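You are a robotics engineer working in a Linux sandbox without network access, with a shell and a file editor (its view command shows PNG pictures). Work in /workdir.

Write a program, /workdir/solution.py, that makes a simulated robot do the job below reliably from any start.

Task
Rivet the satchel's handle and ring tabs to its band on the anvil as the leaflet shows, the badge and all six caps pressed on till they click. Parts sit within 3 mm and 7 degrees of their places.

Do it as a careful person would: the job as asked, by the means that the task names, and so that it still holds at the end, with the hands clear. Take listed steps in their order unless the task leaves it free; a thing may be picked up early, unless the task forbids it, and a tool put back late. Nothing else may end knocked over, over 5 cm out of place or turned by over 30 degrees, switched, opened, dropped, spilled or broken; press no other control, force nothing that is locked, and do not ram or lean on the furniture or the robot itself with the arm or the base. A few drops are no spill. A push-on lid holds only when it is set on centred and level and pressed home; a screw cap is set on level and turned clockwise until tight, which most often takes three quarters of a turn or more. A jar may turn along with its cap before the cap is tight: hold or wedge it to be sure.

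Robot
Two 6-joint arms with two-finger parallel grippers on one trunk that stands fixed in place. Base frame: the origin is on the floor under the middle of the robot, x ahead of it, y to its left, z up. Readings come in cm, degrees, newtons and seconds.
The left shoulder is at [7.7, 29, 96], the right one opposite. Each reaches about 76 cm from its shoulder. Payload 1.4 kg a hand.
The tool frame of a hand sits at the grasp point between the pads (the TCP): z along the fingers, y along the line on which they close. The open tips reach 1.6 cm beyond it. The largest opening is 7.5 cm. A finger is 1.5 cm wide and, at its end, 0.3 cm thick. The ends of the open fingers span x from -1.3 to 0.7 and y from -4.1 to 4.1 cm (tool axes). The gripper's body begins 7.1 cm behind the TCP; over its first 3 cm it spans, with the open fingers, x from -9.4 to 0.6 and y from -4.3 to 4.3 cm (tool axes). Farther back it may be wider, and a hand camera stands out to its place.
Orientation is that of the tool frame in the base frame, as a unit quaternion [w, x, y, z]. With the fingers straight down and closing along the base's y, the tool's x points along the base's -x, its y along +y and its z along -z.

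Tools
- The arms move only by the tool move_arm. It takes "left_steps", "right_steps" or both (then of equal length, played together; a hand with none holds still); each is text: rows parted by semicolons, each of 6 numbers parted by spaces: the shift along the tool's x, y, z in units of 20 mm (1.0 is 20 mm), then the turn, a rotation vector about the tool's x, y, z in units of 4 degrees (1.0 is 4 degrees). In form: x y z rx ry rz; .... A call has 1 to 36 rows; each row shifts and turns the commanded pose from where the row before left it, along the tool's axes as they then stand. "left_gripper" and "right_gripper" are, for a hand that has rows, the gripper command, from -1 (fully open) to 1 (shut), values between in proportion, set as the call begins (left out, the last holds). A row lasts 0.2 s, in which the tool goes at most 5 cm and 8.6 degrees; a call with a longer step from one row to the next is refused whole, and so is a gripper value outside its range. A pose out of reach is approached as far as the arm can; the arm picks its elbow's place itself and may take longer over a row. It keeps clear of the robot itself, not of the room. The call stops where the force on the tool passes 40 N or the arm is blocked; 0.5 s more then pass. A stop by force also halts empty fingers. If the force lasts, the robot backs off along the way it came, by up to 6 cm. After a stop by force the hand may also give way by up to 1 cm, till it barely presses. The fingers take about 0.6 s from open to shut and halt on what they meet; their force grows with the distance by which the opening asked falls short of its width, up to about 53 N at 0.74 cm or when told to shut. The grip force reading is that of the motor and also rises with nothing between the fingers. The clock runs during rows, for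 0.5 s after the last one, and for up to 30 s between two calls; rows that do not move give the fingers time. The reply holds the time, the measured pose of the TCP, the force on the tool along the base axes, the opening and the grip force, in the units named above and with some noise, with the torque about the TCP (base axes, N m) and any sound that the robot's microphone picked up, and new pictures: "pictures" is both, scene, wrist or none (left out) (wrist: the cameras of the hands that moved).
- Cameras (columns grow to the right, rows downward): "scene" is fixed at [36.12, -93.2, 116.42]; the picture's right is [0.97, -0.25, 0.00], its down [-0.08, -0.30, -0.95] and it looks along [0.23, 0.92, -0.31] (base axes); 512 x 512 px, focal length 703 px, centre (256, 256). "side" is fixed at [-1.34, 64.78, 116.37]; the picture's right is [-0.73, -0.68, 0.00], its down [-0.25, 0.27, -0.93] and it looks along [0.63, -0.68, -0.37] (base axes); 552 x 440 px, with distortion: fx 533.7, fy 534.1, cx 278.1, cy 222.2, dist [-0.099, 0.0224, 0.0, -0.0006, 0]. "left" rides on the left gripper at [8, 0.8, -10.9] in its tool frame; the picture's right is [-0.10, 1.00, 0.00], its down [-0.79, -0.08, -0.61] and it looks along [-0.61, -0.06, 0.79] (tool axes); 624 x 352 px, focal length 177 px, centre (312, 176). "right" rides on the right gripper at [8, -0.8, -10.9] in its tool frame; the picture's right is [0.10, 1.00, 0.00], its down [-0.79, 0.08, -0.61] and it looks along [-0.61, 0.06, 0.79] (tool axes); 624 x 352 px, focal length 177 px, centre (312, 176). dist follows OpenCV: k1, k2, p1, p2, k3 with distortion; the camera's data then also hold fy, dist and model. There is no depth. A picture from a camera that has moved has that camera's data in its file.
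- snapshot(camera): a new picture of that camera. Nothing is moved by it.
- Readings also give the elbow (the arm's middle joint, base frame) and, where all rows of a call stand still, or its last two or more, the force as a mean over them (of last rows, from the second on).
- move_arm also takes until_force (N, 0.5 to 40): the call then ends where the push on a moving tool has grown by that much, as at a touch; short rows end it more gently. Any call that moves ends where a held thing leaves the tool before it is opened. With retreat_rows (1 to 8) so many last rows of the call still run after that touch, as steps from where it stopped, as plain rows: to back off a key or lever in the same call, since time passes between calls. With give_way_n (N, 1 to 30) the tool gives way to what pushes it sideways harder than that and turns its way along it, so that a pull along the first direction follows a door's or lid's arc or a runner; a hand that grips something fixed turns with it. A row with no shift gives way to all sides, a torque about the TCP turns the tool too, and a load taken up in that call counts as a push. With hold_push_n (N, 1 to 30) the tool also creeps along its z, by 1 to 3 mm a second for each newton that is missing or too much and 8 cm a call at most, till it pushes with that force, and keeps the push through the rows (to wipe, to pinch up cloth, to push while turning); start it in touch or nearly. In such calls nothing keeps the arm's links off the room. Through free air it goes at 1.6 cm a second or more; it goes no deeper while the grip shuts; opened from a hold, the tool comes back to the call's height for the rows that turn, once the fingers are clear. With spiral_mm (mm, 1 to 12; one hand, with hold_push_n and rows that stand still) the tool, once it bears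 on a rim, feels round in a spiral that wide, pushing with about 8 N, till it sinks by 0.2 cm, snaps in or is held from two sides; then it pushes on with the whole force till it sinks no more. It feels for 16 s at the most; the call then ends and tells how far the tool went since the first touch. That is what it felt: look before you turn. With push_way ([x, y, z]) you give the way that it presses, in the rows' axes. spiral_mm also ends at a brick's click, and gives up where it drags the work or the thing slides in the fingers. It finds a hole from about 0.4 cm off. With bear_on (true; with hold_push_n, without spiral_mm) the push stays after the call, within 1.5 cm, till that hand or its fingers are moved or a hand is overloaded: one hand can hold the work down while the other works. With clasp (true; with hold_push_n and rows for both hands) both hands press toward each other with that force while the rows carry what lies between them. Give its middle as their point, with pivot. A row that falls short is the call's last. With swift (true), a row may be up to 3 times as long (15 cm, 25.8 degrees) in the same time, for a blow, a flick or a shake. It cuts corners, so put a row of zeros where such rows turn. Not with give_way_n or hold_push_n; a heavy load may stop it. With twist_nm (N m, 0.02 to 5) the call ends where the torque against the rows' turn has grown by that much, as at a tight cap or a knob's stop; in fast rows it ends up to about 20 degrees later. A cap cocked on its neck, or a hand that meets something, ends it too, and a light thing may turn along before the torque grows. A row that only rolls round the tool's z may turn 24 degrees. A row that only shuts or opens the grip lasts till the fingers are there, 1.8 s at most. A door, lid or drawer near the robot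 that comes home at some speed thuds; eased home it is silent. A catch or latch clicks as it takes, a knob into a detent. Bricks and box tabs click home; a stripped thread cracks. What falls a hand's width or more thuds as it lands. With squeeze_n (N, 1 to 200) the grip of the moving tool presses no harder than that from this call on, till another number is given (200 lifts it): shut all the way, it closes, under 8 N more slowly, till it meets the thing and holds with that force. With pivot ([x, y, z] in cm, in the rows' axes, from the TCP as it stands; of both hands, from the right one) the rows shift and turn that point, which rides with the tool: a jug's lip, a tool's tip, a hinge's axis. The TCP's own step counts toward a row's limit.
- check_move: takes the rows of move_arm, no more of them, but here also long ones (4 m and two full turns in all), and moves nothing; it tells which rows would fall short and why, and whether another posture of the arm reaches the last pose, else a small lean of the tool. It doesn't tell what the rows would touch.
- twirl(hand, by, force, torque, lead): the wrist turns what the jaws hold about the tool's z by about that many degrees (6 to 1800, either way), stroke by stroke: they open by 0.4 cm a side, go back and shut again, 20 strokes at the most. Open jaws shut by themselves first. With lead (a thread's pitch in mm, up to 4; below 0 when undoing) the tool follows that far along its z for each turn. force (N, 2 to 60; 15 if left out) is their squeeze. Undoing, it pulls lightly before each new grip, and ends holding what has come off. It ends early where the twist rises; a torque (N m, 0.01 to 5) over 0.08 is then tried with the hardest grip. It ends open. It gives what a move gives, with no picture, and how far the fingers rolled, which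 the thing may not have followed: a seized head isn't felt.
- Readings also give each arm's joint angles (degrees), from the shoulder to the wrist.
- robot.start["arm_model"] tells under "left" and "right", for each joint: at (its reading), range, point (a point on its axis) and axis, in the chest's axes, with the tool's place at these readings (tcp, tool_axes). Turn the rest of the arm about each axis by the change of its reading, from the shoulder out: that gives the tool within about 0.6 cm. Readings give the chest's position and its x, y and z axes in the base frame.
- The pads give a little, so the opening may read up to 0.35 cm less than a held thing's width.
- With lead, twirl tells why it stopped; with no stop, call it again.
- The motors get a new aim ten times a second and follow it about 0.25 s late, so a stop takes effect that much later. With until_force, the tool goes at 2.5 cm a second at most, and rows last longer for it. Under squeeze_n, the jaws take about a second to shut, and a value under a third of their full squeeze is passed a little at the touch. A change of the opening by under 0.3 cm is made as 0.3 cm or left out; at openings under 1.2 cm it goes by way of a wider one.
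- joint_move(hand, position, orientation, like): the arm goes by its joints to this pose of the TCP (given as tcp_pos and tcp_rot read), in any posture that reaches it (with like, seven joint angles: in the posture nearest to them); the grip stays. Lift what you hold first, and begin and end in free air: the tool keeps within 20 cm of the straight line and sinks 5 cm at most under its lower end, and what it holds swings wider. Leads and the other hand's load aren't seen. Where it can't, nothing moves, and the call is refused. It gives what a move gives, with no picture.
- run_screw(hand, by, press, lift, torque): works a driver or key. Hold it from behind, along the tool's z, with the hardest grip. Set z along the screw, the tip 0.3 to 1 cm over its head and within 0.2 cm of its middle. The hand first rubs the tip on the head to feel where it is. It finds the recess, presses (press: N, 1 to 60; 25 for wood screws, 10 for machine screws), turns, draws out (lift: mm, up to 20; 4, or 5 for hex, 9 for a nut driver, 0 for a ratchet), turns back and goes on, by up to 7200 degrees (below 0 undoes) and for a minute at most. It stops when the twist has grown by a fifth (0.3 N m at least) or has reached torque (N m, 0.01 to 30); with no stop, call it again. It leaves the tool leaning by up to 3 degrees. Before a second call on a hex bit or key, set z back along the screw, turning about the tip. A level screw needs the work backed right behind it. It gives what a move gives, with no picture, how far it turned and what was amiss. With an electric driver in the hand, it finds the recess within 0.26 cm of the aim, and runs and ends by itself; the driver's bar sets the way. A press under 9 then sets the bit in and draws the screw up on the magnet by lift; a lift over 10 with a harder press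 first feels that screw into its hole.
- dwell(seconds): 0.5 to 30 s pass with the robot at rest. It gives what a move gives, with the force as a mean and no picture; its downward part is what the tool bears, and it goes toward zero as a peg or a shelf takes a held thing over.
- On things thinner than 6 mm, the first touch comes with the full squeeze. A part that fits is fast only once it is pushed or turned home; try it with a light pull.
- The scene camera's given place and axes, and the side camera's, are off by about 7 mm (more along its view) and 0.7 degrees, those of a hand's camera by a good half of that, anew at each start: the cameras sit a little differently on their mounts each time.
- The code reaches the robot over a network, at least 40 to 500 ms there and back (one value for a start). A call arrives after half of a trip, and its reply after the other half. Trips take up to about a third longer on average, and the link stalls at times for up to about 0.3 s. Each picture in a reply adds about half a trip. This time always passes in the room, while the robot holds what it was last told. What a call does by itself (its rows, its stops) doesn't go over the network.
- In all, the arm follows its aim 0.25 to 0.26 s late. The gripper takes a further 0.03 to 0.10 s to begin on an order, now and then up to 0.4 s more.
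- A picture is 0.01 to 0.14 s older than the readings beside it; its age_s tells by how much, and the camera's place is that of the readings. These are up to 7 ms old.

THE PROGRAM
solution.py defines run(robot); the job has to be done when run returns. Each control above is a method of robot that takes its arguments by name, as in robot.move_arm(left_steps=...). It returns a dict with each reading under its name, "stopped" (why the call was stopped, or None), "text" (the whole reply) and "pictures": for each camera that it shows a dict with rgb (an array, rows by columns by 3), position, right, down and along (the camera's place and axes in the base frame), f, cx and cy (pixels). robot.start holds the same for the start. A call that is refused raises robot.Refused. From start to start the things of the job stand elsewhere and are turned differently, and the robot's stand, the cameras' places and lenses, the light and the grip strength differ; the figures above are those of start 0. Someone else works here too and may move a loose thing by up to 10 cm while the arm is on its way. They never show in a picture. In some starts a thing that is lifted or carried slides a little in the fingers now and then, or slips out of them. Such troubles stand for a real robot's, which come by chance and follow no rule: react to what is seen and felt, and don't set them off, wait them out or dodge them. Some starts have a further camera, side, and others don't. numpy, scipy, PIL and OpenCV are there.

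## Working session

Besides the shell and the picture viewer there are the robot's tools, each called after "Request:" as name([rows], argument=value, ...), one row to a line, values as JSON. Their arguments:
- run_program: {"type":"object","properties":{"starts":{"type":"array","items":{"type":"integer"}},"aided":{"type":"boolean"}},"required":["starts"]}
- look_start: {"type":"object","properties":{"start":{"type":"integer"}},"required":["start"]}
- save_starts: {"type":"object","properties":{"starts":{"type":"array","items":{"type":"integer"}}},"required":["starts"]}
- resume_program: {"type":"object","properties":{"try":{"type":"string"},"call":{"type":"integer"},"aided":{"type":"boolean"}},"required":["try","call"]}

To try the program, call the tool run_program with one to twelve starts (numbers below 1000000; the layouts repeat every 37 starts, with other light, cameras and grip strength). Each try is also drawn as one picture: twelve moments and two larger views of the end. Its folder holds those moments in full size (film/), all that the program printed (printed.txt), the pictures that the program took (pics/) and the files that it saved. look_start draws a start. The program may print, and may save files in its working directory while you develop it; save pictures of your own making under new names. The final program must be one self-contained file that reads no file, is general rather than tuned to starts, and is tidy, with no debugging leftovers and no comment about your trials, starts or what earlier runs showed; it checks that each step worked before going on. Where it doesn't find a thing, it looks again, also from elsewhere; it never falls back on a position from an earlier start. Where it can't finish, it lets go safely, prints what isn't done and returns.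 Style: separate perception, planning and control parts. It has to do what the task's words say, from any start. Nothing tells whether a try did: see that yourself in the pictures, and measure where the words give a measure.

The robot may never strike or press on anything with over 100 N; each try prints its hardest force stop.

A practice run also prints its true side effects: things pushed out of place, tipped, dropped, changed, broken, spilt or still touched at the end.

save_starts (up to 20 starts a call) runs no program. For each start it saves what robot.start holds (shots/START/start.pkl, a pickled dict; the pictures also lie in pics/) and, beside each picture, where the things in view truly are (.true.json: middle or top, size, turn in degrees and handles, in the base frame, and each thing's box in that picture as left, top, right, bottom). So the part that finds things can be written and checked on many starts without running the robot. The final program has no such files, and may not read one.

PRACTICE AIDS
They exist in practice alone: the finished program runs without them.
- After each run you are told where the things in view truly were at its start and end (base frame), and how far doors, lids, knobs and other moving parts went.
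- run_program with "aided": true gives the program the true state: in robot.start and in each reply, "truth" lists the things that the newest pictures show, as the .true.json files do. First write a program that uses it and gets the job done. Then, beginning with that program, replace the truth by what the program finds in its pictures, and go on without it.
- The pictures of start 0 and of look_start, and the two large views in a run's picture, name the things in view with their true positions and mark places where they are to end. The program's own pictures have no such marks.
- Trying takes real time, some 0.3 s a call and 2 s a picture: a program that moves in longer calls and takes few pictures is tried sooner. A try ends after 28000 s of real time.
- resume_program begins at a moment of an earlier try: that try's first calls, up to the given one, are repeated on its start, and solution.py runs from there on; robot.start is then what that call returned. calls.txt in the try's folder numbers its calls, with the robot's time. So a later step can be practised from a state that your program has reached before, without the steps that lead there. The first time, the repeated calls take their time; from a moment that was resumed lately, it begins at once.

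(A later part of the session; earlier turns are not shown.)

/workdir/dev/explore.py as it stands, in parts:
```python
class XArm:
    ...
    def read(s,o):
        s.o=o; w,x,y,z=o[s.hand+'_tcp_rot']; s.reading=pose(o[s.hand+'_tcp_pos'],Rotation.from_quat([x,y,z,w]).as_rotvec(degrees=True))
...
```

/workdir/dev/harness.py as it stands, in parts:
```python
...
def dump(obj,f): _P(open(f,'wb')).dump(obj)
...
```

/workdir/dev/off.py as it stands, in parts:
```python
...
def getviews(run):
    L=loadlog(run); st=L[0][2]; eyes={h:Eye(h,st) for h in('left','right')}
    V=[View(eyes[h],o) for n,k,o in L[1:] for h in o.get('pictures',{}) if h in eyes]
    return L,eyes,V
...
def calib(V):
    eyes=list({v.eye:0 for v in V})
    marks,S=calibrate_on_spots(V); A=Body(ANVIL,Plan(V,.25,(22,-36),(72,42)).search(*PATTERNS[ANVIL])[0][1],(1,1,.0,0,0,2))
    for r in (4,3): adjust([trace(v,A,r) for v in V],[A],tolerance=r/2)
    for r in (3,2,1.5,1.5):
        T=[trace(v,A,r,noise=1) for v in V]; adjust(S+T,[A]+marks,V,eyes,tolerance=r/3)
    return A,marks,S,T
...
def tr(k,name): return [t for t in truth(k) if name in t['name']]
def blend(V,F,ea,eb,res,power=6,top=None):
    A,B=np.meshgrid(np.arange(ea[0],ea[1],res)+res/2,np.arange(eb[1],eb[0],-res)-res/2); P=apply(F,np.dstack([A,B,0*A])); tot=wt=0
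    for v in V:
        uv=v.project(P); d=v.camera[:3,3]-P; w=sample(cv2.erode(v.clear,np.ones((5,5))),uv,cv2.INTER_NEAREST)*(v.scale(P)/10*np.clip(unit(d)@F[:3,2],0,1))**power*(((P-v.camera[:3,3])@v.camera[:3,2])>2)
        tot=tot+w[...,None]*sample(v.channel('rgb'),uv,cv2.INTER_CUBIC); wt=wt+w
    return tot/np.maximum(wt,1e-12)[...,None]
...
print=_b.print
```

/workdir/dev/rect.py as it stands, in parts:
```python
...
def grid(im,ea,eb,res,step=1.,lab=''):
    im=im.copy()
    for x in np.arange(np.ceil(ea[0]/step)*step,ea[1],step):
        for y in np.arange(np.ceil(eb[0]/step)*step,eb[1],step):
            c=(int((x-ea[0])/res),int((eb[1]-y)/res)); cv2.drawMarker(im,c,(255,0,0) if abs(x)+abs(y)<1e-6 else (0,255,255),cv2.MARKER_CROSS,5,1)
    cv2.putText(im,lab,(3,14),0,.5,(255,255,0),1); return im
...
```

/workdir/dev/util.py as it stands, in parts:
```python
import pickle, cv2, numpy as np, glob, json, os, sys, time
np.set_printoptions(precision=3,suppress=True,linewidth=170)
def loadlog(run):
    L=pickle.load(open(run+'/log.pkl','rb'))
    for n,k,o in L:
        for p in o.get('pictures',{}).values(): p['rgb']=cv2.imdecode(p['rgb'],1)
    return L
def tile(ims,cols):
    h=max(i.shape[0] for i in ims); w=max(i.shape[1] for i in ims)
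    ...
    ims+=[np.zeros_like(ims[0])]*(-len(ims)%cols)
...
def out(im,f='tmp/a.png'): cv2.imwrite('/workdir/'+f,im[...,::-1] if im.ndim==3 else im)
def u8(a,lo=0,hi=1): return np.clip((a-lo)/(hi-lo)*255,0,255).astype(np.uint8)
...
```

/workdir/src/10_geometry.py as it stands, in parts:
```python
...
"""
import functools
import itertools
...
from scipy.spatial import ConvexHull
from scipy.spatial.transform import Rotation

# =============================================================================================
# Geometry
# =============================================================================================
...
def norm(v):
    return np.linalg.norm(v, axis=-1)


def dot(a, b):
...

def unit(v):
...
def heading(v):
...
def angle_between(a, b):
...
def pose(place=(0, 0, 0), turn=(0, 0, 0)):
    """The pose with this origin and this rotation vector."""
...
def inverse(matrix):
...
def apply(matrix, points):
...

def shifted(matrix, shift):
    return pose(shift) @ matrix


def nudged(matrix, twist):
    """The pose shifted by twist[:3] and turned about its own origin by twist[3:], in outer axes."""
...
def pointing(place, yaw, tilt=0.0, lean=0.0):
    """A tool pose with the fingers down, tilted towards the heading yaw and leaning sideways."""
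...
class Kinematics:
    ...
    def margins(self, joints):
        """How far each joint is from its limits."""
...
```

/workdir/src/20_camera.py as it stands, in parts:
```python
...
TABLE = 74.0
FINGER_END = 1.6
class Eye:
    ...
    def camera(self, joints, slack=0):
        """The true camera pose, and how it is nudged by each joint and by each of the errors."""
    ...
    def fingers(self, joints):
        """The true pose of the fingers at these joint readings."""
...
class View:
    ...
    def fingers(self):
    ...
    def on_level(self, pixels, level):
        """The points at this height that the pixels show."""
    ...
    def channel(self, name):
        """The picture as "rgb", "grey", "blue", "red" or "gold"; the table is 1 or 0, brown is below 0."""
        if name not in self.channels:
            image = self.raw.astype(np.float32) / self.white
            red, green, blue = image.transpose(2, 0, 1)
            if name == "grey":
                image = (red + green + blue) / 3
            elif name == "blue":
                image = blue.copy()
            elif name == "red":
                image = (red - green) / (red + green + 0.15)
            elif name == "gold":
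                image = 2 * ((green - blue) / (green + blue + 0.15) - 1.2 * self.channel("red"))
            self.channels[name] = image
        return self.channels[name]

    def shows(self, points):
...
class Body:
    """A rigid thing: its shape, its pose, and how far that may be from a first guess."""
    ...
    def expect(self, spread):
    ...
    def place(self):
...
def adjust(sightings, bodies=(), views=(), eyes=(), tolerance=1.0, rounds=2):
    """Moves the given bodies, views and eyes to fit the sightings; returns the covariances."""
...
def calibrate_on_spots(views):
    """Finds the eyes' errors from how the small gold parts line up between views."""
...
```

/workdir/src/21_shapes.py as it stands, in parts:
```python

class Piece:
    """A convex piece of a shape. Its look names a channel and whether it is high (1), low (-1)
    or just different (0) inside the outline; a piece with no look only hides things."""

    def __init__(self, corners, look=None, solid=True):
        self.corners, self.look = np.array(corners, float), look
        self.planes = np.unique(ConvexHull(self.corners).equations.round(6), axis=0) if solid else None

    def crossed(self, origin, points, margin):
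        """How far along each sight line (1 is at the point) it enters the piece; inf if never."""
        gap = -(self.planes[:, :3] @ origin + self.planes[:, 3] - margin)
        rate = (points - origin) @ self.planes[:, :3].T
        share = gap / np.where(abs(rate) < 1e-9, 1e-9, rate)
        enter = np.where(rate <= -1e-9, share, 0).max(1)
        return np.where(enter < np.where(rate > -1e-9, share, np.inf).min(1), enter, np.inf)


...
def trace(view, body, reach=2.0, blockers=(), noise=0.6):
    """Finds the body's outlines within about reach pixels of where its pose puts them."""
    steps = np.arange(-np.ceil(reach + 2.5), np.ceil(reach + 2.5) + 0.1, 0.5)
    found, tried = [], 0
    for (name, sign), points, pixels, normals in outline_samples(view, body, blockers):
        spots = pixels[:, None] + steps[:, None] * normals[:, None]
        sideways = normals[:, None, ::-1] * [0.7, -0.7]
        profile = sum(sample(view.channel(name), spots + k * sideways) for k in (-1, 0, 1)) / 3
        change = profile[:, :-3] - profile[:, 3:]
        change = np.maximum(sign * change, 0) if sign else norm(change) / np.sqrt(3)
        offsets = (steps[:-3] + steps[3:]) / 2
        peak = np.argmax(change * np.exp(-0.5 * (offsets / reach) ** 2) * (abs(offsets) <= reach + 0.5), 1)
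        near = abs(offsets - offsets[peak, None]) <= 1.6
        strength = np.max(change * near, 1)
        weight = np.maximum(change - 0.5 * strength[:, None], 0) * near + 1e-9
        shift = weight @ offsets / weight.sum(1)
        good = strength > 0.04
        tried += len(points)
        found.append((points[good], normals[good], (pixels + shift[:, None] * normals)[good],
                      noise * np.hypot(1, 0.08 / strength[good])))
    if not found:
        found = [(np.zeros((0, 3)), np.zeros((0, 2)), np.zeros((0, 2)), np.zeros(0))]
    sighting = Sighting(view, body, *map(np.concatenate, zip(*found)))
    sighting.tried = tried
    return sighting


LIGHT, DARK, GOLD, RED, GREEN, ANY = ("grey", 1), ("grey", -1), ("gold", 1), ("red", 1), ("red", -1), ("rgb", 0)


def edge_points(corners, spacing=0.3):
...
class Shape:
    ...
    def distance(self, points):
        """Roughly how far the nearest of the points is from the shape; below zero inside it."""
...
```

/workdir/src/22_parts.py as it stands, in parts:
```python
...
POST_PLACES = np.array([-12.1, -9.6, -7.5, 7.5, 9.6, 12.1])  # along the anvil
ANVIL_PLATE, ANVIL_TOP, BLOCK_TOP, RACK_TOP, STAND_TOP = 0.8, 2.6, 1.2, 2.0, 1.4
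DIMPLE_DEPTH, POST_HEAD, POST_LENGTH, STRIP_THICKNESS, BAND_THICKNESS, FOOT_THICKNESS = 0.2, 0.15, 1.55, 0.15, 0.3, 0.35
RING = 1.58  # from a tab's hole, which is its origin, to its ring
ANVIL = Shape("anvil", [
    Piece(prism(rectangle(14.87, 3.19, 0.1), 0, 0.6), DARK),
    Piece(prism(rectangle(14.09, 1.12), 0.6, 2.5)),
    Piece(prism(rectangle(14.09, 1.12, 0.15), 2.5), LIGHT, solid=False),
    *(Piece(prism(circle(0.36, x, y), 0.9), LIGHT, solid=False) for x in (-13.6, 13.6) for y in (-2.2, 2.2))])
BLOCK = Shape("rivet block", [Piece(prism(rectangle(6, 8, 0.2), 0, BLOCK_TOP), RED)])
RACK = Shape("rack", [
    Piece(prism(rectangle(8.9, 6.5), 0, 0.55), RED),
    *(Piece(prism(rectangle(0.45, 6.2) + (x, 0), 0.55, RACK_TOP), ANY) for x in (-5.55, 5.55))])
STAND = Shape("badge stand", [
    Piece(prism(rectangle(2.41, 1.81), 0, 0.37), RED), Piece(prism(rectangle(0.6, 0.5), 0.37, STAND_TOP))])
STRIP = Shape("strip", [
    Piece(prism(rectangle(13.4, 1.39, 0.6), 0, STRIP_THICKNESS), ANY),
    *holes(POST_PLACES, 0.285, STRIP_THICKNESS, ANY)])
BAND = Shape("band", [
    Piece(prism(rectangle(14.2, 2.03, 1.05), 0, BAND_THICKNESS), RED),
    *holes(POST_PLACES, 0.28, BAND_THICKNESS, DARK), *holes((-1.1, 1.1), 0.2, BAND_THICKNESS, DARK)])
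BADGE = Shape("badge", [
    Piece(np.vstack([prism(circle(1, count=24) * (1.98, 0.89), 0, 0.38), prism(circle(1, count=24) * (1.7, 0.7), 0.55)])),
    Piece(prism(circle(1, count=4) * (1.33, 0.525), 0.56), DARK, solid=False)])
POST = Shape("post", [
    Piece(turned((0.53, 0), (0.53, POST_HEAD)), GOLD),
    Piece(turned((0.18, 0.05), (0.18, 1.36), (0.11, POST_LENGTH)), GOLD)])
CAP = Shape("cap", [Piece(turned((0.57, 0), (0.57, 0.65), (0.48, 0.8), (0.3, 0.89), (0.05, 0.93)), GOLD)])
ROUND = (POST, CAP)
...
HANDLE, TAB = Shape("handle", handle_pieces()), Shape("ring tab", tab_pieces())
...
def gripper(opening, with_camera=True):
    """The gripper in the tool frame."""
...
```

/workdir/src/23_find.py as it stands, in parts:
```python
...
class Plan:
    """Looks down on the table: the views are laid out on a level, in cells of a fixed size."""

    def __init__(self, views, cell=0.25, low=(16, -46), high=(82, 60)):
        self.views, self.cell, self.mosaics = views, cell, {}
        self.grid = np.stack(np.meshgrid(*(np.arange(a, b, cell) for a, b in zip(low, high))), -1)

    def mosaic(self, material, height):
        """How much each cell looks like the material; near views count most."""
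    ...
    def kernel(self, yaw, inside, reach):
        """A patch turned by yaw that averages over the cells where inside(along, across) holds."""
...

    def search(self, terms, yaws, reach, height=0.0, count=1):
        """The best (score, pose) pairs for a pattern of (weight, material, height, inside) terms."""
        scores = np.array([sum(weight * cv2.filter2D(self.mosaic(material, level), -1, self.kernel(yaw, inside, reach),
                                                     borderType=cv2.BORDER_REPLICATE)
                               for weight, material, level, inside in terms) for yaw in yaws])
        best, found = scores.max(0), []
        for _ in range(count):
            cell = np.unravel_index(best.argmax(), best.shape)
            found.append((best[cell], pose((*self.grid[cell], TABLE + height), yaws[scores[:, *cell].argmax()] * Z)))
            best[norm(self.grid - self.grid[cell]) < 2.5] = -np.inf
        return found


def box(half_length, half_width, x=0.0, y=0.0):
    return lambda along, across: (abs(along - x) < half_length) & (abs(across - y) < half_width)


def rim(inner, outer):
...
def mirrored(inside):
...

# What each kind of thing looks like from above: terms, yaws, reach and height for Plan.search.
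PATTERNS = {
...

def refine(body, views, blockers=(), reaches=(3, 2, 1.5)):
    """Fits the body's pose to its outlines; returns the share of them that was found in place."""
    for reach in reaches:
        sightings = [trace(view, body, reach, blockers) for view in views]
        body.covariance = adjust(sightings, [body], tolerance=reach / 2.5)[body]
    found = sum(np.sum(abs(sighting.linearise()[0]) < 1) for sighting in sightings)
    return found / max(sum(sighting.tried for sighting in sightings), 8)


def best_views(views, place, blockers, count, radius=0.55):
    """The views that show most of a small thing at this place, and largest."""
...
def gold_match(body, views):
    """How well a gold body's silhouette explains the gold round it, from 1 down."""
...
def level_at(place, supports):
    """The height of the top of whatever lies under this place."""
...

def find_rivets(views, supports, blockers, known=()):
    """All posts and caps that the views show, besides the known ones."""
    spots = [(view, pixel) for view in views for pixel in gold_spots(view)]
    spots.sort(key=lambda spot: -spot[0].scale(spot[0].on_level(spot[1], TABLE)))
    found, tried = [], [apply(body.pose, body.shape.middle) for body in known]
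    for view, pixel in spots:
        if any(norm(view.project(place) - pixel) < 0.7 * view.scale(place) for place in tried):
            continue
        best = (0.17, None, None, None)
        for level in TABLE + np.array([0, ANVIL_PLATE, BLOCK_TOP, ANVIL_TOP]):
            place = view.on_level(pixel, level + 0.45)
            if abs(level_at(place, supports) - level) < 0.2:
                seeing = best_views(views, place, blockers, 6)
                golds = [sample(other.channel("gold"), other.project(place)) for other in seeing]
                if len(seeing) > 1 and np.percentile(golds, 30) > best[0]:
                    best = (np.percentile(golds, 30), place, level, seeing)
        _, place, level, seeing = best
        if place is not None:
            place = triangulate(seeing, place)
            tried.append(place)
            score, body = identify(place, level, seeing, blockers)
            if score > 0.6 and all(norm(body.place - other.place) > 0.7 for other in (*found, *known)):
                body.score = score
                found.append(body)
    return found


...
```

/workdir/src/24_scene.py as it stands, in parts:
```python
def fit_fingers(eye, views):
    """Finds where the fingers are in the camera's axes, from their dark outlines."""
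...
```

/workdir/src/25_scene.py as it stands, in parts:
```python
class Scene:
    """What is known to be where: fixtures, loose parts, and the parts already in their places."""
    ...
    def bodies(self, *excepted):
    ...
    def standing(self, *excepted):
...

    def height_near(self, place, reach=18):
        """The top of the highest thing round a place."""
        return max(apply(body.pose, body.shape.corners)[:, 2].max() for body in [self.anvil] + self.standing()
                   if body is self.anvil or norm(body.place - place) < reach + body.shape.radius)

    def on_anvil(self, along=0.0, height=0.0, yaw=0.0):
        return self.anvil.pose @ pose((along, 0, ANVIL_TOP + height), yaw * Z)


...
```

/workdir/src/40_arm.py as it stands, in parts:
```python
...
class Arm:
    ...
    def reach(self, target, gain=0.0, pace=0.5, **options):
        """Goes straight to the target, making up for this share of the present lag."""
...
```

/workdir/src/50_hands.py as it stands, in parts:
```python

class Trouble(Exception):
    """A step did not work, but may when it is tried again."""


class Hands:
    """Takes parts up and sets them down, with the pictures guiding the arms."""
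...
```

```bash
cd /workdir && cp -r src tmp/src_ctx4 && cat > src/30_plan.py <<'E'


# =============================================================================================
# Planning
# =============================================================================================

TIP_CORNERS = np.array([-0.52, 0.7])  # the x of the two corners of a finger's tip
LOOKING = 5.0  # the opening of a hand that only looks
ALL_ROUND = range(0, 360, 15)

# The places from which the right hand surveys the table, each with its yaw, tilt and lean; the
# left hand takes their mirror images.
TOUR = [((30, -20, 96), 20, 0, 0), ((40, -10, 92), 10, 0, 0), ((48, -13, 89), 20, 14, 0), ((42, -10, 87), 70, 5, 0),
        ((43, -28, 88), 75, 5, 0), ((36, -18, 90), 30, 0, 24), ((36, -16, 89), 20, 0, -24), ((38, -17, 88), -45, 0, 0),
        ((26, -12, 88), 0, -8, 0), ((28, -30, 88), -10, 0, 0)]
PARKED = ((24, -42, 98), -20, 0, 0)


def station(eye, place, yaw, tilt, lean):
    """A pose that is given for the right hand, for this eye's hand."""
    side = eye.kinematics.sign
    return pointing(np.multiply(place, (1, side, 1)), yaw * side, tilt, lean * side)


class Slot:
    """The place of one part: along the anvil, above its top, and over which of the posts."""

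    def __init__(self, shape, along, height, yaws, posts=()):
        self.shape, self.along, self.height, self.yaws, self.posts = shape, along, height, yaws, posts
        self.part, self.done = None, False

    def __str__(self):
        return "the %s at %.1f cm from the anvil's middle" % (self.shape.name, self.along)

    def goals(self, scene):
        return [scene.on_anvil(self.along, self.height, yaw) for yaw in self.yaws]

    def home(self, scene, near):
        """The goal that is turned most like a given pose, centred on the posts as they stand."""
        goal = max(self.goals(scene), key=lambda goal: goal[:3, 0] @ near[:3, 0])
        if not self.posts:
            return goal
        offsets = np.array([post.part.place - scene.on_anvil(post.along)[:3, 3] for post in self.posts])
        levers = np.array([post.along - self.along for post in self.posts])
        turn = np.degrees(levers @ offsets @ scene.anvil.pose[:3, 1] / max(levers @ levers, 1))
        return nudged(goal, np.r_[offsets.mean(0)[:2], 0, 0, 0, turn])


def leaflet_steps():
    """The slots in the order of the leaflet; those of one list are checked together."""
    posts = [Slot(POST, along, -DIMPLE_DEPTH, ALL_ROUND) for along in POST_PLACES]
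    on_band = STRIP_THICKNESS + BAND_THICKNESS
    singles = [Slot(STRIP, 0, 0, (0, 180), posts), Slot(BAND, 0, STRIP_THICKNESS, (0, 180), posts),
               Slot(TAB, POST_PLACES[5], on_band, [0], posts[5:]), Slot(TAB, POST_PLACES[0], on_band, [180], posts[:1]),
               Slot(BADGE, 0, on_band, (0, 180)), Slot(HANDLE, 0, on_band, (0, 180), posts[1:5]),
               *(Slot(CAP, post.along, on_band + FOOT_THICKNESS, ALL_ROUND, [post]) for post in posts[::-1])]
    return [posts[:2:-1], posts[:3], *([slot] for slot in singles)]


class Grasp:
    """A pose of the fingers on a part, the width that they hold, and how far they open for it."""

    def __init__(self, fingers, width, opening, cost=0.0):
        self.fingers, self.width, self.opening, self.cost = fingers, width, opening, cost
        self.point_in_part = apply(fingers, FINGER_END * Z)


def pinch(point, yaw, tilt, pad_x, pad_height=0.0, lean=0.0):
    """The pose of fingers that have this point of their pads at the given point."""
    return pointing(point, yaw, tilt, lean) @ pose((-pad_x, 0, pad_height - FINGER_END))


def corner_drop(pad_x, tilt):
    """How far the lowest corner of tilted fingertips is below this point of their ends."""
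    return np.max((TIP_CORNERS - pad_x) * np.sin(np.radians(tilt)))


def pinch_down_to(level, along, yaw, tilt, lean=0.0):
    """The pose of fingers whose lowest corner is on this level, beside the given x."""
    pad_x = np.interp(tilt, (-15, 5), (0.0, 0.35))
    return pinch((along, 0, level + corner_drop(pad_x, tilt)), yaw, tilt, pad_x, 0, lean)


def tilt_cost(tilt):
    return ((tilt - 5) / 30) ** 2


@functools.cache
def grasps_of(shape):
    """The ways to hold a part for putting it in its place."""
    tilts = np.arange(-15, 46, 5)
    if shape is POST:
        return [Grasp(pinch_down_to(0.62, 0, yaw, tilt), 0.36, 1.8, tilt_cost(tilt))
                for yaw in ALL_ROUND for tilt in tilts]
    if shape is CAP:
        return [Grasp(pinch_down_to(0.14, 0, yaw, tilt), 1.14, 2.3, tilt_cost(tilt))
                for yaw in ALL_ROUND for tilt in tilts]
    if shape in (STRIP, BAND):
        width = np.ptp(shape.corners[:, 1])
        return [Grasp(pinch_down_to(-0.45 - 0.03 * abs(lean), along, yaw, tilt, lean), width, width + 1.4,
                      tilt_cost(tilt) + (along / 5) ** 2 + abs(lean) / 2)
                for yaw in (0, 180) for tilt in tilts for along in np.arange(-11, 11.1) for lean in (0, -7, 7, -14, 14)]
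    if shape is HANDLE:
        return [Grasp(pinch((0, 0, 4.46), yaw, tilt, 0, 0.9, lean), 1.72, 3.6, tilt_cost(tilt) + (lean / 20) ** 2)
                for yaw in (0, 180) for tilt in tilts for lean in np.arange(-45, 46, 7.5)]
    if shape is TAB:
        return ([Grasp(pinch((RING, 0, 1.7), yaw, tilt, 0.1), 0.34, 1.8, tilt_cost(tilt))
                 for yaw in (-90, 90) for tilt in tilts]
                + [Grasp(pinch_down_to(0.45, RING, yaw, tilt), 3.0, 4.4, 1 + tilt_cost(tilt))
                   for yaw in (0, 180) for tilt in tilts])
    return [Grasp(pinch_down_to(0.08, 0, yaw, tilt), width, width + 1.4, cost + tilt_cost(tilt))
            for yaws, width, cost in (((0, 180), 1.76, 0), ((-90, 90), 3.92, 3)) for yaw in yaws for tilt in tilts]


def rolling_grasps(body):
    """The ways to hold a fallen post or cap across its round head, for turning it about its y axis."""
    middle = apply(body.pose, (0, 0, POST_HEAD / 2 if body.shape is POST else 0.42))
    rise = middle[2] - apply(body.pose, body.shape.corners)[:, 2].min() - 0.12
    grasps = []
    for yaw, tilt in itertools.product(heading(body.pose[:3, 1]) + np.array([-90, 90]), range(-27, 46, 6)):
        pad_x = np.interp(tilt, (-27, 45), (0.05, 0.3))
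        pad_height = (rise - corner_drop(pad_x, tilt)) / np.cos(np.radians(tilt))
        grasps.append(Grasp(inverse(body.pose) @ pinch(middle, yaw, tilt, pad_x, pad_height), 1.12, 2.4))
    return grasps


@functools.cache
def pushes_on(shape):
    """The ways to set the fingertips on the top of a part."""
    top = shape.corners[:, 2].max() * Z
    return [Grasp(pinch(top, yaw, tilt, np.interp(tilt, (4, 16), (0.1, 0.6))), 0.3, 0.3, (tilt / 10) ** 2)
            for yaw in ALL_ROUND for tilt in range(0, 41, 4)]


def clearance(shape, placed, obstacles):
    """The least gap between a shape at a pose and the obstacles, up to 1.5 cm."""
    edges = apply(placed, shape.edges)
    gap = 1.5
    for body in obstacles:
        near = edges[norm(edges - apply(body.pose, body.shape.middle)) < body.shape.radius + 1.5]
        if len(near):
            gap = min(gap, body.shape.distance(apply(inverse(body.pose), near)),
                      shape.distance(apply(inverse(placed) @ body.pose, body.shape.edges)))
    return gap


def tilt_of(matrix):
    return angle_between(matrix[:3, 2], Z)


class Transfer:
    """One carry of a part: the hand, its grasp, and the poses at which it takes and leaves the part."""

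    def __init__(self, eye, grasp, start, goal, cost):
        self.eye, self.grasp, self.start, self.goal, self.cost = eye, grasp, start, goal, cost


class Planner:
    """Chooses hands, grasps, stopovers and viewpoints that suit the arms and keep clear of things."""

    WORK_AREA = np.array([19.0, 34.0])  # how far beyond the anvil and to its left the table is free

    def __init__(self, scene, eyes):
        self.scene, self.eyes = scene, eyes

    def strain(self, eye, fingers):
        """How awkward each of these poses is for the arm; infinite where it is out of reach."""
        kinematics = eye.kinematics
        cost = 0
        for rise in (0, 2.5):
            joints = kinematics.joints(shifted(fingers, rise * Z - eye.errors[16:])) - eye.errors[:6]
            room = kinematics.margins(joints) - [5, 5, 16, 4, 4, 4]
            tight = np.maximum(1 - room / [15, 15, 40, 15, 15, 15], 0) ** 2 @ [1, 1, 2.5, 1, 1, 1]
            near_trunk = np.sum(np.maximum((joints[..., [0, 2]] - [55, 135]) / 12, 0) ** 2, -1)
            cost = cost + np.where(room.min(-1) > 0, tight + near_trunk, np.inf)
        corners = gripper(2.0).corners
        corners = corners[ConvexHull(corners).vertices]
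        x, y, z = np.moveaxis(fingers[..., :3, :3] @ corners.T + fingers[..., :3, 3:], -2, 0)
        z = z - TABLE
        edge = self.scene.anvil.place[:2] + self.WORK_AREA
        cost = cost + 2 * np.maximum(x - edge[0] - 0.3 * z, 0).max(-1) + 0.2 * np.maximum(y - edge[1] - z, 0).max(-1)
        return np.where(np.all(z > np.interp(FINGER_END - corners[:, 2], (0, 6), (0.06, 0.45)), -1), cost, np.inf)

    def transfers(self, start, goals, grasps, obstacles, goal_costs=0):
        """Yields the ways to carry a part from start to one of the goals, about the best first."""
        crowdings = {}

        def crowding(fingers, opening):
            key = opening, fingers.round(2).tobytes()
            if key not in crowdings:
                gap = min(clearance(gripper(round(opening, 1)), shifted(fingers, rise * Z), obstacles) for rise in (0, 1.2))
                crowdings[key] = 6 * max(1 - gap / 0.6, 0) ** 2 if gap > 0.02 else np.inf
            return crowdings[key]

        options = []
        holds = np.array([grasp.fingers for grasp in grasps])
        for eye in self.eyes:
            costs = self.strain(eye, start @ holds) + [grasp.cost for grasp in grasps]
            usable = np.flatnonzero(np.isfinite(costs))
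            costs = costs[usable] + self.strain(eye, np.array(goals)[:, None] @ holds[usable]) + np.reshape(goal_costs, (-1, 1))
            options += [(costs[k, j], eye, grasps[usable[j]], goals[k]) for k, j in np.argwhere(np.isfinite(costs))]
        options.sort(key=lambda option: option[0])
        waiting = []
        for cost, eye, grasp, goal in options:
            while waiting and waiting[-1].cost <= cost:
                yield waiting.pop()
            cost += crowding(start @ grasp.fingers, grasp.opening)
            if np.isfinite(cost):
                cost += crowding(goal @ grasp.fingers, grasp.width + 0.3)
            if np.isfinite(cost):
                waiting = sorted([*waiting, Transfer(eye, grasp, start, goal, cost)], key=lambda transfer: -transfer.cost)
        yield from reversed(waiting)

    def prospects(self, starts, goals, grasps, goal_costs=0):
        """The cost of the best transfer from each of the starts, leaving obstacles aside."""
        holds = np.array([grasp.fingers for grasp in grasps])
        return np.min([(self.strain(eye, np.array(starts)[:, None] @ holds) + [grasp.cost for grasp in grasps]
                        + (self.strain(eye, np.array(goals)[:, None] @ holds) + np.reshape(goal_costs, (-1, 1))).min(0)).min(1)
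                       for eye in self.eyes], 0)

    def free_spots(self, body, count=6):
        """Places on the bare table in front of the anvil, apart from each other, with the most room round them."""
        spots = self.scene.anvil.place + [(-x, y, 0) for x in range(6, 17, 2) for y in range(-18, 19, 2)]
        others = np.vstack([apply(other.pose, other.shape.edges) for other in self.scene.standing(body)])
        room = np.array([min(norm((others - spot)[:, :2]).min(), 6) for spot in spots]) - 0.01 * norm(spots - body.place)
        chosen = []
        for _ in range(count):
            chosen.append(spots[room.argmax()])
            room[norm(spots - chosen[-1]) < 7] = -np.inf
        return chosen

    def rests(self, body, tilts=(0,), drops=(0,)):
        """Poses in which a part can be let go on the bare table, and their costs."""
        poses, costs = [], []
        others = self.scene.standing(body)
        for spot, yaw in itertools.product(self.free_spots(body), ALL_ROUND):
            flat = pose(spot, yaw * Z)
            corners = apply(flat, body.shape.corners) - self.scene.anvil.place
            if corners[:, 0].min() > -20 and clearance(body.shape, flat, others) > 1.0:
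                for tilt, drop in itertools.product(tilts, drops):
                    turn = pose(turn=tilt * Y)
                    poses.append(flat @ shifted(turn, (drop - apply(turn, body.shape.corners)[:, 2].min()) * Z))
                    costs.append(((tilt - min(tilts)) / 18) ** 2 + 3 * drop)
        return poses, costs

    def deliveries(self, body, goals):
        """Yields the ways to carry an upright part straight to one of the goals."""
        return self.transfers(body.pose, goals, grasps_of(body.shape), self.scene.standing(body))

    def stopovers(self, body, goals):
        """Yields the ways to carry a part to a place from which it gets to one of the goals more easily."""
        rests, _ = self.rests(body)
        grasps = grasps_of(body.shape)
        return self.transfers(body.pose, rests, grasps, self.scene.standing(body), self.prospects(rests, goals, grasps))

    def rightings(self, body):
        """Yields the ways to turn a fallen post or cap onto its base or, if it stands on its top,
        onto its side; after them the ways to lay it where that can be done."""
        tilt, obstacles = tilt_of(body.pose), self.scene.standing(body)
        rests, costs = self.rests(body, (96, 102, 108, 114) if tilt > 140 else (0, 12, 24, 34), (0.05, 0.2, 0.35))
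        spins = [Body(body.shape, body.pose @ pose(turn=spin * Z)) for spin in (range(0, 180, 30) if tilt > 170 else [0])]
        yield from heapq.merge(*(self.transfers(spun.pose, rests, rolling_grasps(spun), obstacles, costs) for spun in spins),
                               key=lambda transfer: transfer.cost)
        layings, _ = self.rests(body, [tilt], [0.05])
        grasps = rolling_grasps(body)
        yield from self.transfers(body.pose, layings, grasps, obstacles, self.prospects(layings, rests, grasps, costs))

    def view_poses(self, eye, place, apart_from=()):
        """Yields poses from which a camera sees a place closely, and from other sides than the given views."""
        poses = np.array([pointing(place + (4.6 - 0.02 * tilt + rise) * Z, yaw, tilt) @ pose(-beyond * np.array(
            [np.cos(np.radians(tilt)), 0, -np.sin(np.radians(tilt))]))
            for yaw in ALL_ROUND for tilt in range(0, 41, 10) for beyond in (1.5, 3.5, 6) for rise in (0, 4)])
        cameras = poses @ inverse(eye.grip)
        sights = place - cameras[:, :3, 3]
        costs = self.strain(eye, poses) + (norm(sights) / 9) ** 2 + 4 * unit(sights)[:, 2] ** 2
        costs[dot(unit(sights), cameras[:, :3, 2]) < 0.82] = np.inf
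        for view in apart_from:
            costs += 8 * np.maximum(unit(sights * [1, 1, 0]) @ unit((place - view.camera[:3, 3]) * [1, 1, 0]), 0) ** 2
        obstacles = self.scene.standing()
        for k in np.argsort(costs):
            if np.isfinite(costs[k]) and clearance(gripper(LOOKING), poses[k], obstacles) > 1.2:
                yield costs[k], eye, poses[k]
E
sed -i 's/^import functools/import functools\nimport heapq/' src/10_geometry.py
cat > tmp/t3.py <<'E'
import sys; sys.path.insert(0,'dev')
from off import *
ims=[]
for k in (0,2,22,35,17,8):
    L,eyes,V=getviews('runs/009_start%d'%k)
    for h in eyes: fit_fingers(eyes[h],[v for v in V if v.eye is eyes[h]])
    A,marks,S,T=calib(V)
    P=Plan(V,.15); t0=time.time()
    holes_=lambda r0,r1: lambda a,b: (lambda d:(d>=r0)&(d<r1))(np.hypot(np.min(abs(a[...,None]-POST_PLACES),-1),b))
    pat=([(-1,'light',2.15,holes_(0,.25)),(1,'light',2.15,holes_(.45,1.0)),(.3,'grey',2.15,box(13,1.2)),(-.3,'grey',2.15,box(8,.5,0,0) if 0 else rim((14,1.6),(0.1,0.1)) if 0 else (lambda a,b:(abs(a)<8)&(abs(b)>1.6)&(abs(b)<2.2)))],np.arange(-90,90,1.5),14,RACK_TOP)
    R=P.search(*pat,3); print(k,[(round(float(s),2),F[:2,3].round(1),round(heading(F[:3,0]))) for s,F in R],tr(k,'strip')[0]['centre'],tr(k,'strip')[0]['yaw'],time.time()-t0)
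    if k in(0,2):
        im=blend(V,pose((0,0,74)),(16,86),(-40,60),.2); ims.append(u8(im,0,1.8))
out(tile(ims,2))
E
python3 tmp/t3.py
```

```text
0 [(0.48, array([52.6, 29.3]), 9), (0.35, array([50. , 28.8]), 9), (0.31, array([57.1, 30. ]), 9)] [53.3, 29.8, 76.1] 10.0 5.990084171295166
2 [(0.6, array([50.8, 33.8]), -10), (0.32, array([46.3, 34.7]), -10), (0.32, array([49.6, 27.2]), -10)] [52.0, 33.8, 76.1] -11.0 6.495472192764282
22 [(0.61, array([45.5, 31.7]), 6), (0.36, array([48.1, 32. ]), 6), (0.36, array([41. , 31.2]), 6)] [46.1, 31.9, 76.1] 6.0 6.009806871414185
35 [(0.63, array([40.4, 22.5]), 16), (0.39, array([38. , 21.8]), 16), (0.38, array([42.8, 23.3]), 16)] [41.3, 22.6, 76.1] 16.0 5.545917987823486
17 [(0.45, array([39.7, 38.3]), 6), (0.28, array([37.1, 38. ]), 6), (0.27, array([47.5,  9.8]), -90)] [39.9, 38.2, 76.1] 5.0 5.619143724441528
8 [(0.37, array([40. , 43.1]), 18), (0.27, array([37.6, 42.3]), 18), (0.27, array([41.6, 15.3]), -90)] [41.2, 42.5, 76.1] 18.0 5.575080394744873
```

View /workdir/tmp/a.png

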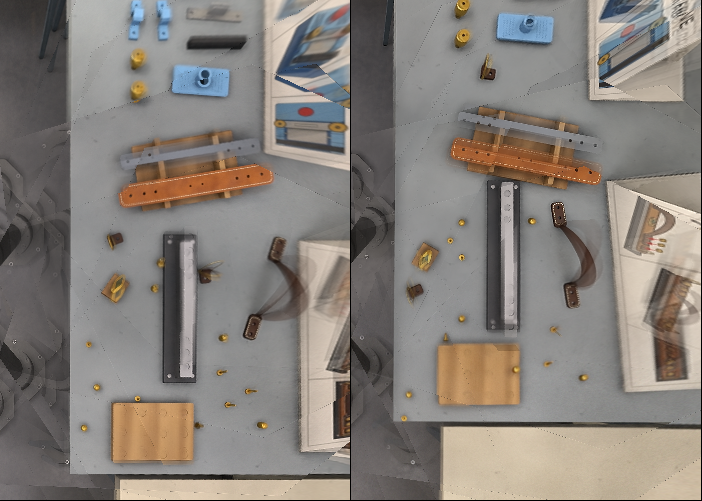

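```bash
cd /workdir && python3 - <<'E'
import re
s=open('src/23_find.py').read()
a=s.index('    def search(self, terms'); b=s.index('def box(')
s=s[:a]+'''    def search(self, shape, level=0.0, count=1):
        """The best (score, pose) pairs for the pattern of a shape that stands on this level."""
        terms, yaws, reach = PATTERNS[shape]
        scores = np.array([sum(weight * cv2.filter2D(self.mosaic(material, level + height), -1,
                                                     self.kernel(yaw, inside, reach), borderType=cv2.BORDER_REPLICATE)
                               for weight, material, height, inside in terms) for yaw in yaws])
        best, found = scores.max(0), []
        for _ in range(count):
            cell = np.unravel_index(best.argmax(), best.shape)
            found.append((best[cell], pose((*self.grid[cell], TABLE + level), yaws[scores[:, *cell].argmax()] * Z)))
            best[norm(self.grid - self.grid[cell]) < 2.5] = -np.inf
        return found


'''+s[b:]
a=s.index('# What each kind of thing looks like'); b=s.index('def refine(')
s=s[:a]+'''def round_posts(inner, outer):
    def inside(along, across):
        distance = np.hypot(abs(along[..., None] - POST_PLACES).min(-1), across)
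        return (inner <= distance) & (distance < outer)
    return inside


# What each kind of thing looks like from above: its terms, each a weight, a material, a height
# and a region; the yaws at which it may stand; and how far the terms reach.
PATTERNS = {
    ANVIL: ([(0.5, "light", 2.6, box(13.5, 0.9)), (-2, "light", 0.8, rim((14.2, 1.3), (15, 2.9))),
             (1, "light", 0.8, rim((15.3, 3.3), (16.3, 4.3)))], np.arange(46, 135, 2), 17),
    BLOCK: ([(1, "wood", 1.2, box(5.8, 7.8)), (-1, "wood", 1.2, rim((6.3, 8.3), (8, 10)))], np.arange(0, 180, 3), 13),
    BAND: ([(1, "orange", 0.3, box(14, 1.8)), (-1, "orange", 0.3, rim((14.4, 2.2), (15.6, 3.2)))],
           np.arange(-90, 90, 2), 16),
    STRIP: ([(-1, "light", 0.15, round_posts(0, 0.25)), (1, "light", 0.15, round_posts(0.45, 1.0)),
             (0.4, "grey", 0.15, box(13, 1.2)), (-0.3, "grey", 0.15, mirrored(box(8, 0.3, 0, 1.9)))],
            np.arange(-90, 90, 1.5), 14),
    HANDLE: ([(0.7, "brown", 0.3, mirrored(box(2.2, 1.0, 8.2))), (0.3, "brown", 4.6, box(2, 0.6)),
              (-0.7, "brown", 0.3, mirrored(lambda a, b: (a > 7) & rim((10.9, 1.5), (11.8, 2.4))(a, b)))],
             np.arange(0, 180, 3), 12.5),
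    TAB: ([(0.6, "brown", 0.3, box(0.9, 0.9, 0.1)), (0.3, "gold", 2.7, box(0.2, 0.7, 1.6)),
           (0.3, "gold", 1.4, lambda a, b: box(0.2, 0.2, 1.6, 1.35)(a, abs(b))),
           (-0.6, "brown", 0.3, lambda a, b: (a < 0.8) & rim((1.2, 1.3), (1.8, 1.9))(a, b))], np.arange(0, 360, 10), 2.7),
    BADGE: ([(0.5, "green", 0.75, box(0.55, 0.25)), (0.5, "gold", 0.6, mirrored(box(0.3, 0.35, 1.4))),
             (-0.5, "gold", 0.6, rim((2.1, 1.1), (2.5, 1.7)))], np.arange(0, 180, 7.5), 3.1),
}


'''+s[b:]
s=s.replace("def __init__(self, views, cell=0.25,","def __init__(self, views, cell=0.2,")
s=s.replace('''        for level in TABLE + np.array([0, ANVIL_PLATE, BLOCK_TOP, ANVIL_TOP]):
            place = view.on_level(pixel, level + 0.45)
            if abs(level_at(place, supports) - level) < 0.2:
''','''        for height in np.arange(0, 3.6, 0.4):
            level = level_at(view.on_level(pixel, TABLE + height + 0.45), supports)
            if abs(level - TABLE - height) < 0.21:
                place = view.on_level(pixel, level + 0.45)
''')
s=s.replace("def find_rivets(views, supports, blockers, known=()):\n    \"\"\"All posts and caps that the views show, besides the known ones.\"\"\"","def find_rivets(views, supports, blockers, known):\n    \"\"\"The posts and caps that the views show besides the known ones, the surest first.\"\"\"")
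s=s.replace('''            if score > 0.6 and all(norm(body.place - other.place) > 0.7 for other in (*found, *known)):
                body.score = score
                found.append(body)
    return found
''','''            if score > 0.6 and all(norm(body.place - other.place) > 0.7 for other in (*found, *known)):
                found[body] = score
    print('rivets', [(b.shape.name, b.place.round(1), round(tilt_of(b.pose)), round(float(q), 2)) for b, q in found.items()])  #D
    return sorted(found, key=found.get, reverse=True)
''').replace("found, tried = [], [apply(body.pose","found, tried = {}, [apply(body.pose")
open('src/23_find.py','w').write(s)
s=open('src/21_shapes.py').read()
s=s.replace('LIGHT, DARK, GOLD, RED, GREEN, ANY = ("grey", 1), ("grey", -1), ("gold", 1), ("red", 1), ("red", -1), ("rgb", 0)\n','')
s=s.replace('\n\nclass Piece:','\n\nLIGHT, DARK, GOLD, RED, ANY = ("grey", 1), ("grey", -1), ("gold", 1), ("red", 1), ("rgb", 0)\n\n\nclass Piece:',1).replace("    return sighting\n\n\n\n\n","    return sighting\n\n\n")
open('src/21_shapes.py','w').write(s)
s=open('src/20_camera.py').read()
s=s.replace('''            elif name == "blue":
                image = blue.copy()
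''','').replace('"rgb", "grey", "blue", "red"','"rgb", "grey", "red"')
open('src/20_camera.py','w').write(s)
s=open('src/30_plan.py').read()
s=s.replace('''def tilt_of(matrix):
    return angle_between(matrix[:3, 2], Z)


''','')
open('src/30_plan.py','w').write(s)
s=open('src/10_geometry.py').read()
s=s.replace('''def shifted(matrix''','''def tilt_of(matrix):
    return angle_between(matrix[:3, 2], Z)


def shifted(matrix''')
open('src/10_geometry.py','w').write(s)
s=open('src/25_scene.py').read()
a=s.index('    def height_near'); b=s.index('    def on_anvil')
s=s[:a]+'''    def supports(self):
        """The things on which a small part may lie."""
        return [self.anvil] + [body for body in self.standing() if body.shape in (BLOCK, RACK, STRIP, BAND)]

    def top(self):
        return max(apply(body.pose, body.shape.corners)[:, 2].max() for body in self.standing())

    def count(self, *shapes):
        return sum(body.shape in shapes for body in self.loose + self.placed)

'''+s[b:]
open('src/25_scene.py','w').write(s)
E
cat > src/26_survey.py <<'E'


FLAT = (1, 1, 0, 0, 0, 4)  # the spread of a thing that stands on a known level

# How many there are of each of the larger parts, and the levels on which to look for them.
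LARGE_PARTS = {BAND: (1, (RACK_TOP, 0)), STRIP: (1, (RACK_TOP, 0)), HANDLE: (1, (0,)), TAB: (2, (0, BLOCK_TOP)),
               BADGE: (1, (STAND_TOP, 0))}


def find_large(plan, shape, levels, scene):
    """The thing of this shape that the plan shows best, besides the known ones; None if there is none."""
    for level in levels:
        merits = {}
        for score, guess in plan.search(shape, level, 3):
            if score > 0.2 and all(norm((body.place - guess[:3, 3])[:2]) > 2.4 for body in scene.bodies() if body.shape is shape):
                body = Body(shape, guess, FLAT)
                merits[body] = score + refine(body, plan.views, scene.bodies(), (4, 3, 2))
                print('  cand', shape.name, level, body.place, round(heading(body.pose[:3, 0])), 'score %.2f merit %.2f' % (score, merits[body]))  #D
        if merits and max(merits.values()) > 1.0:
            return max(merits, key=merits.get)
    return None


def find_missing_parts(scene, plan):
    for shape, (count, levels) in LARGE_PARTS.items():
        for _ in range(count - scene.count(shape)):
            scene.loose += filter(None, [find_large(plan, shape, levels, scene)])


def find_missing_rivets(scene, views):
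    missing = 2 * len(POST_PLACES) - scene.count(*ROUND)
    if missing > 0:
        known = [body for body in scene.standing() if body.shape in ROUND]
        blockers = [body for body in scene.standing() if body.shape not in ROUND]
        scene.loose += find_rivets(views, scene.supports(), blockers, known)[:missing]


def stands_of(body, scene):
    """The rack or stand on which a part was found."""
    if body.shape is BADGE and body.place[2] > TABLE + 1:
        return [Body(STAND, shifted(body.pose, -STAND_TOP * Z), FLAT)]
    if body.shape is BAND and body.place[2] > TABLE + 1:
        return [Body(RACK, body.pose @ pose((0, side, -RACK_TOP)), FLAT) for side in (-3.25, 3.25)]
    return []


def read_scene(views):
    """Calibrates the eyes on the views of a first survey, and finds what stands on the table."""
    scene, eyes = Scene(), list({view.eye: 0 for view in views})
    for eye in eyes:
        fit_fingers(eye, [view for view in views if view.eye is eye])
    marks, spots = calibrate_on_spots(views)

    def calibrate_on(bodies, reaches):
        for reach in reaches:
            outlines = [trace(view, body, reach, scene.bodies(), noise=1) for view in views for body in bodies]
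            adjust(spots + outlines, bodies + marks, views, eyes, tolerance=reach / 3)

    scene.anvil = find_large(Plan(views, 0.25, (22, -36), (72, 42)), ANVIL, [0], scene)
    if scene.anvil is None:
        raise Trouble("the anvil is not to be seen")
    scene.fixtures.append(scene.anvil)
    calibrate_on([scene.anvil], (3, 2, 1.5))
    plan = Plan(views)
    scene.fixtures += filter(None, [find_large(plan, BLOCK, [0], scene)])
    find_missing_parts(scene, plan)
    for body in scene.loose:
        options = stands_of(body, scene)
        if options:
            scene.fixtures.append(max(options, key=lambda stand: refine(stand, views, scene.bodies(), (4, 3, 2))))
    calibrate_on([body for body in scene.bodies() if body.shape in (ANVIL, BLOCK, BAND, STRIP, HANDLE)], (2, 1.5))
    for body in scene.loose:
        refine(body, views, scene.bodies(), (2, 1.5))
    find_missing_rivets(scene, views)
    return scene


def is_there(body, views, scene):
    """Whether the views show a loose part where it is thought to be."""
    if body.shape in ROUND:
        seeing = best_views(views, apply(body.pose, body.shape.middle), scene.standing(body), 4)
        return bool(seeing) and gold_match(body, seeing) > 0.45
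    body.expect((0.3, 0.3, 0, 0, 0, 2))
    return refine(body, views, scene.bodies(), (2, 1.5)) > 0.55


def take_stock(scene, views):
    """Forgets the loose parts that the views show to be gone, and looks for all that are missing."""
    scene.loose = [body for body in scene.loose if not any(view.shows(body.place) for view in views)
                   or is_there(body, views, scene)]
    find_missing_parts(scene, Plan(views))
    find_missing_rivets(scene, views)
E
python3 - <<'E'
s=open('/workdir/src/50_hands.py').read()
t='''class Trouble(Exception):
    """A step did not work, but may when it is tried again."""


'''
open('/workdir/src/50_hands.py','w').write(s.replace(t,''))
s=open('/workdir/src/10_geometry.py').read()
s=s.replace("import Rotation\n\n","import Rotation\n\n\n"+t,1)
open('/workdir/src/10_geometry.py','w').write(s)
E
cat > tmp/t4.py <<'E'
import sys; sys.path.insert(0,'dev')
from off import *
for k in map(int,sys.argv[1:]):
    L,eyes,V=getviews('runs/009_start%d'%k); t0=time.time()
    sc=read_scene(V); print('==',k,'t %.0f'%(time.time()-t0),[b.shape.name for b in sc.fixtures],{s.name:sc.count(s) for s in (POST,CAP,TAB,BADGE,HANDLE,STRIP,BAND)})
    dump(dict(sc=sc,eyes=eyes,V=V),'tmp/sc%d.pkl'%k)
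E
(python3 tmp/t4.py 0 1 2 3 4 5 > tmp/o1.txt 2>&1 &  python3 tmp/t4.py 8 14 17 22 28 35 > tmp/o2.txt 2>&1; wait); cat tmp/o1.txt tmp/o2.txt | grep -v rivets | awk '/cand/{k=$2; if($2=="ring"||$2=="rivet")k=$3; if(k!=p){printf "\n  %s",k}; p=k; printf " %s/%s",$(NF-2),$NF; next}{print ""; print}' | tr '\n' ' ' | sed 's/}/}\n/g' | tr -s ' '
```

```text
 Traceback (most recent call last): File "/workdir/tmp/t4.py", line 5, in <module> sc=read_scene(V); print('==',k,'t %.0f'%(time.time()-t0),[b.shape.name for b in sc.fixtures],{s.name:sc.count(s) for s in (POST,CAP,TAB,BADGE,HANDLE,STRIP,BAND)}
) File "/workdir/src/26_survey.py", line 61, in read_scene raise Trouble("the anvil is not to be seen") off.Trouble: the anvil is not to be seen Traceback (most recent call last): File "/workdir/tmp/t4.py", line 5, in <module> sc=read_scene(V); print('==',k,'t %.0f'%(time.time()-t0),[b.shape.name for b in sc.fixtures],{s.name:sc.count(s) for s in (POST,CAP,TAB,BADGE,HANDLE,STRIP,BAND)}
) File "/workdir/src/26_survey.py", line 61, in read_scene raise Trouble("the anvil is not to be seen") off.Trouble: the anvil is not to be seen 
```

```bash
cd /workdir && head -5 tmp/o1.txt; python3 - <<'E'
import sys; sys.path.insert(0,'dev')
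from off import *
L,eyes,V=getviews('runs/009_start0')
for h in eyes: fit_fingers(eyes[h],[v for v in V if v.eye is eyes[h]])
calibrate_on_spots(V)
print([(s,F[:3,3]) for s,F in Plan(V,.25,(22,-36),(72,42)).search(ANVIL,0,3)])
E
```

```text
Traceback (most recent call last):
  File "/workdir/tmp/t4.py", line 5, in <module>
    sc=read_scene(V); print('==',k,'t %.0f'%(time.time()-t0),[b.shape.name for b in sc.fixtures],{s.name:sc.count(s) for s in (POST,CAP,TAB,BADGE,HANDLE,STRIP,BAND)})
  File "/workdir/src/26_survey.py", line 61, in read_scene
    raise Trouble("the anvil is not to be seen")
[(np.float32(0.023439944), array([51.75, -1.75, 74.  ])), (np.float32(-0.05433178), array([52.5 ,  0.75, 74.  ])), (np.float32(-0.06362927), array([52.  , -5.75, 74.  ]))]
```

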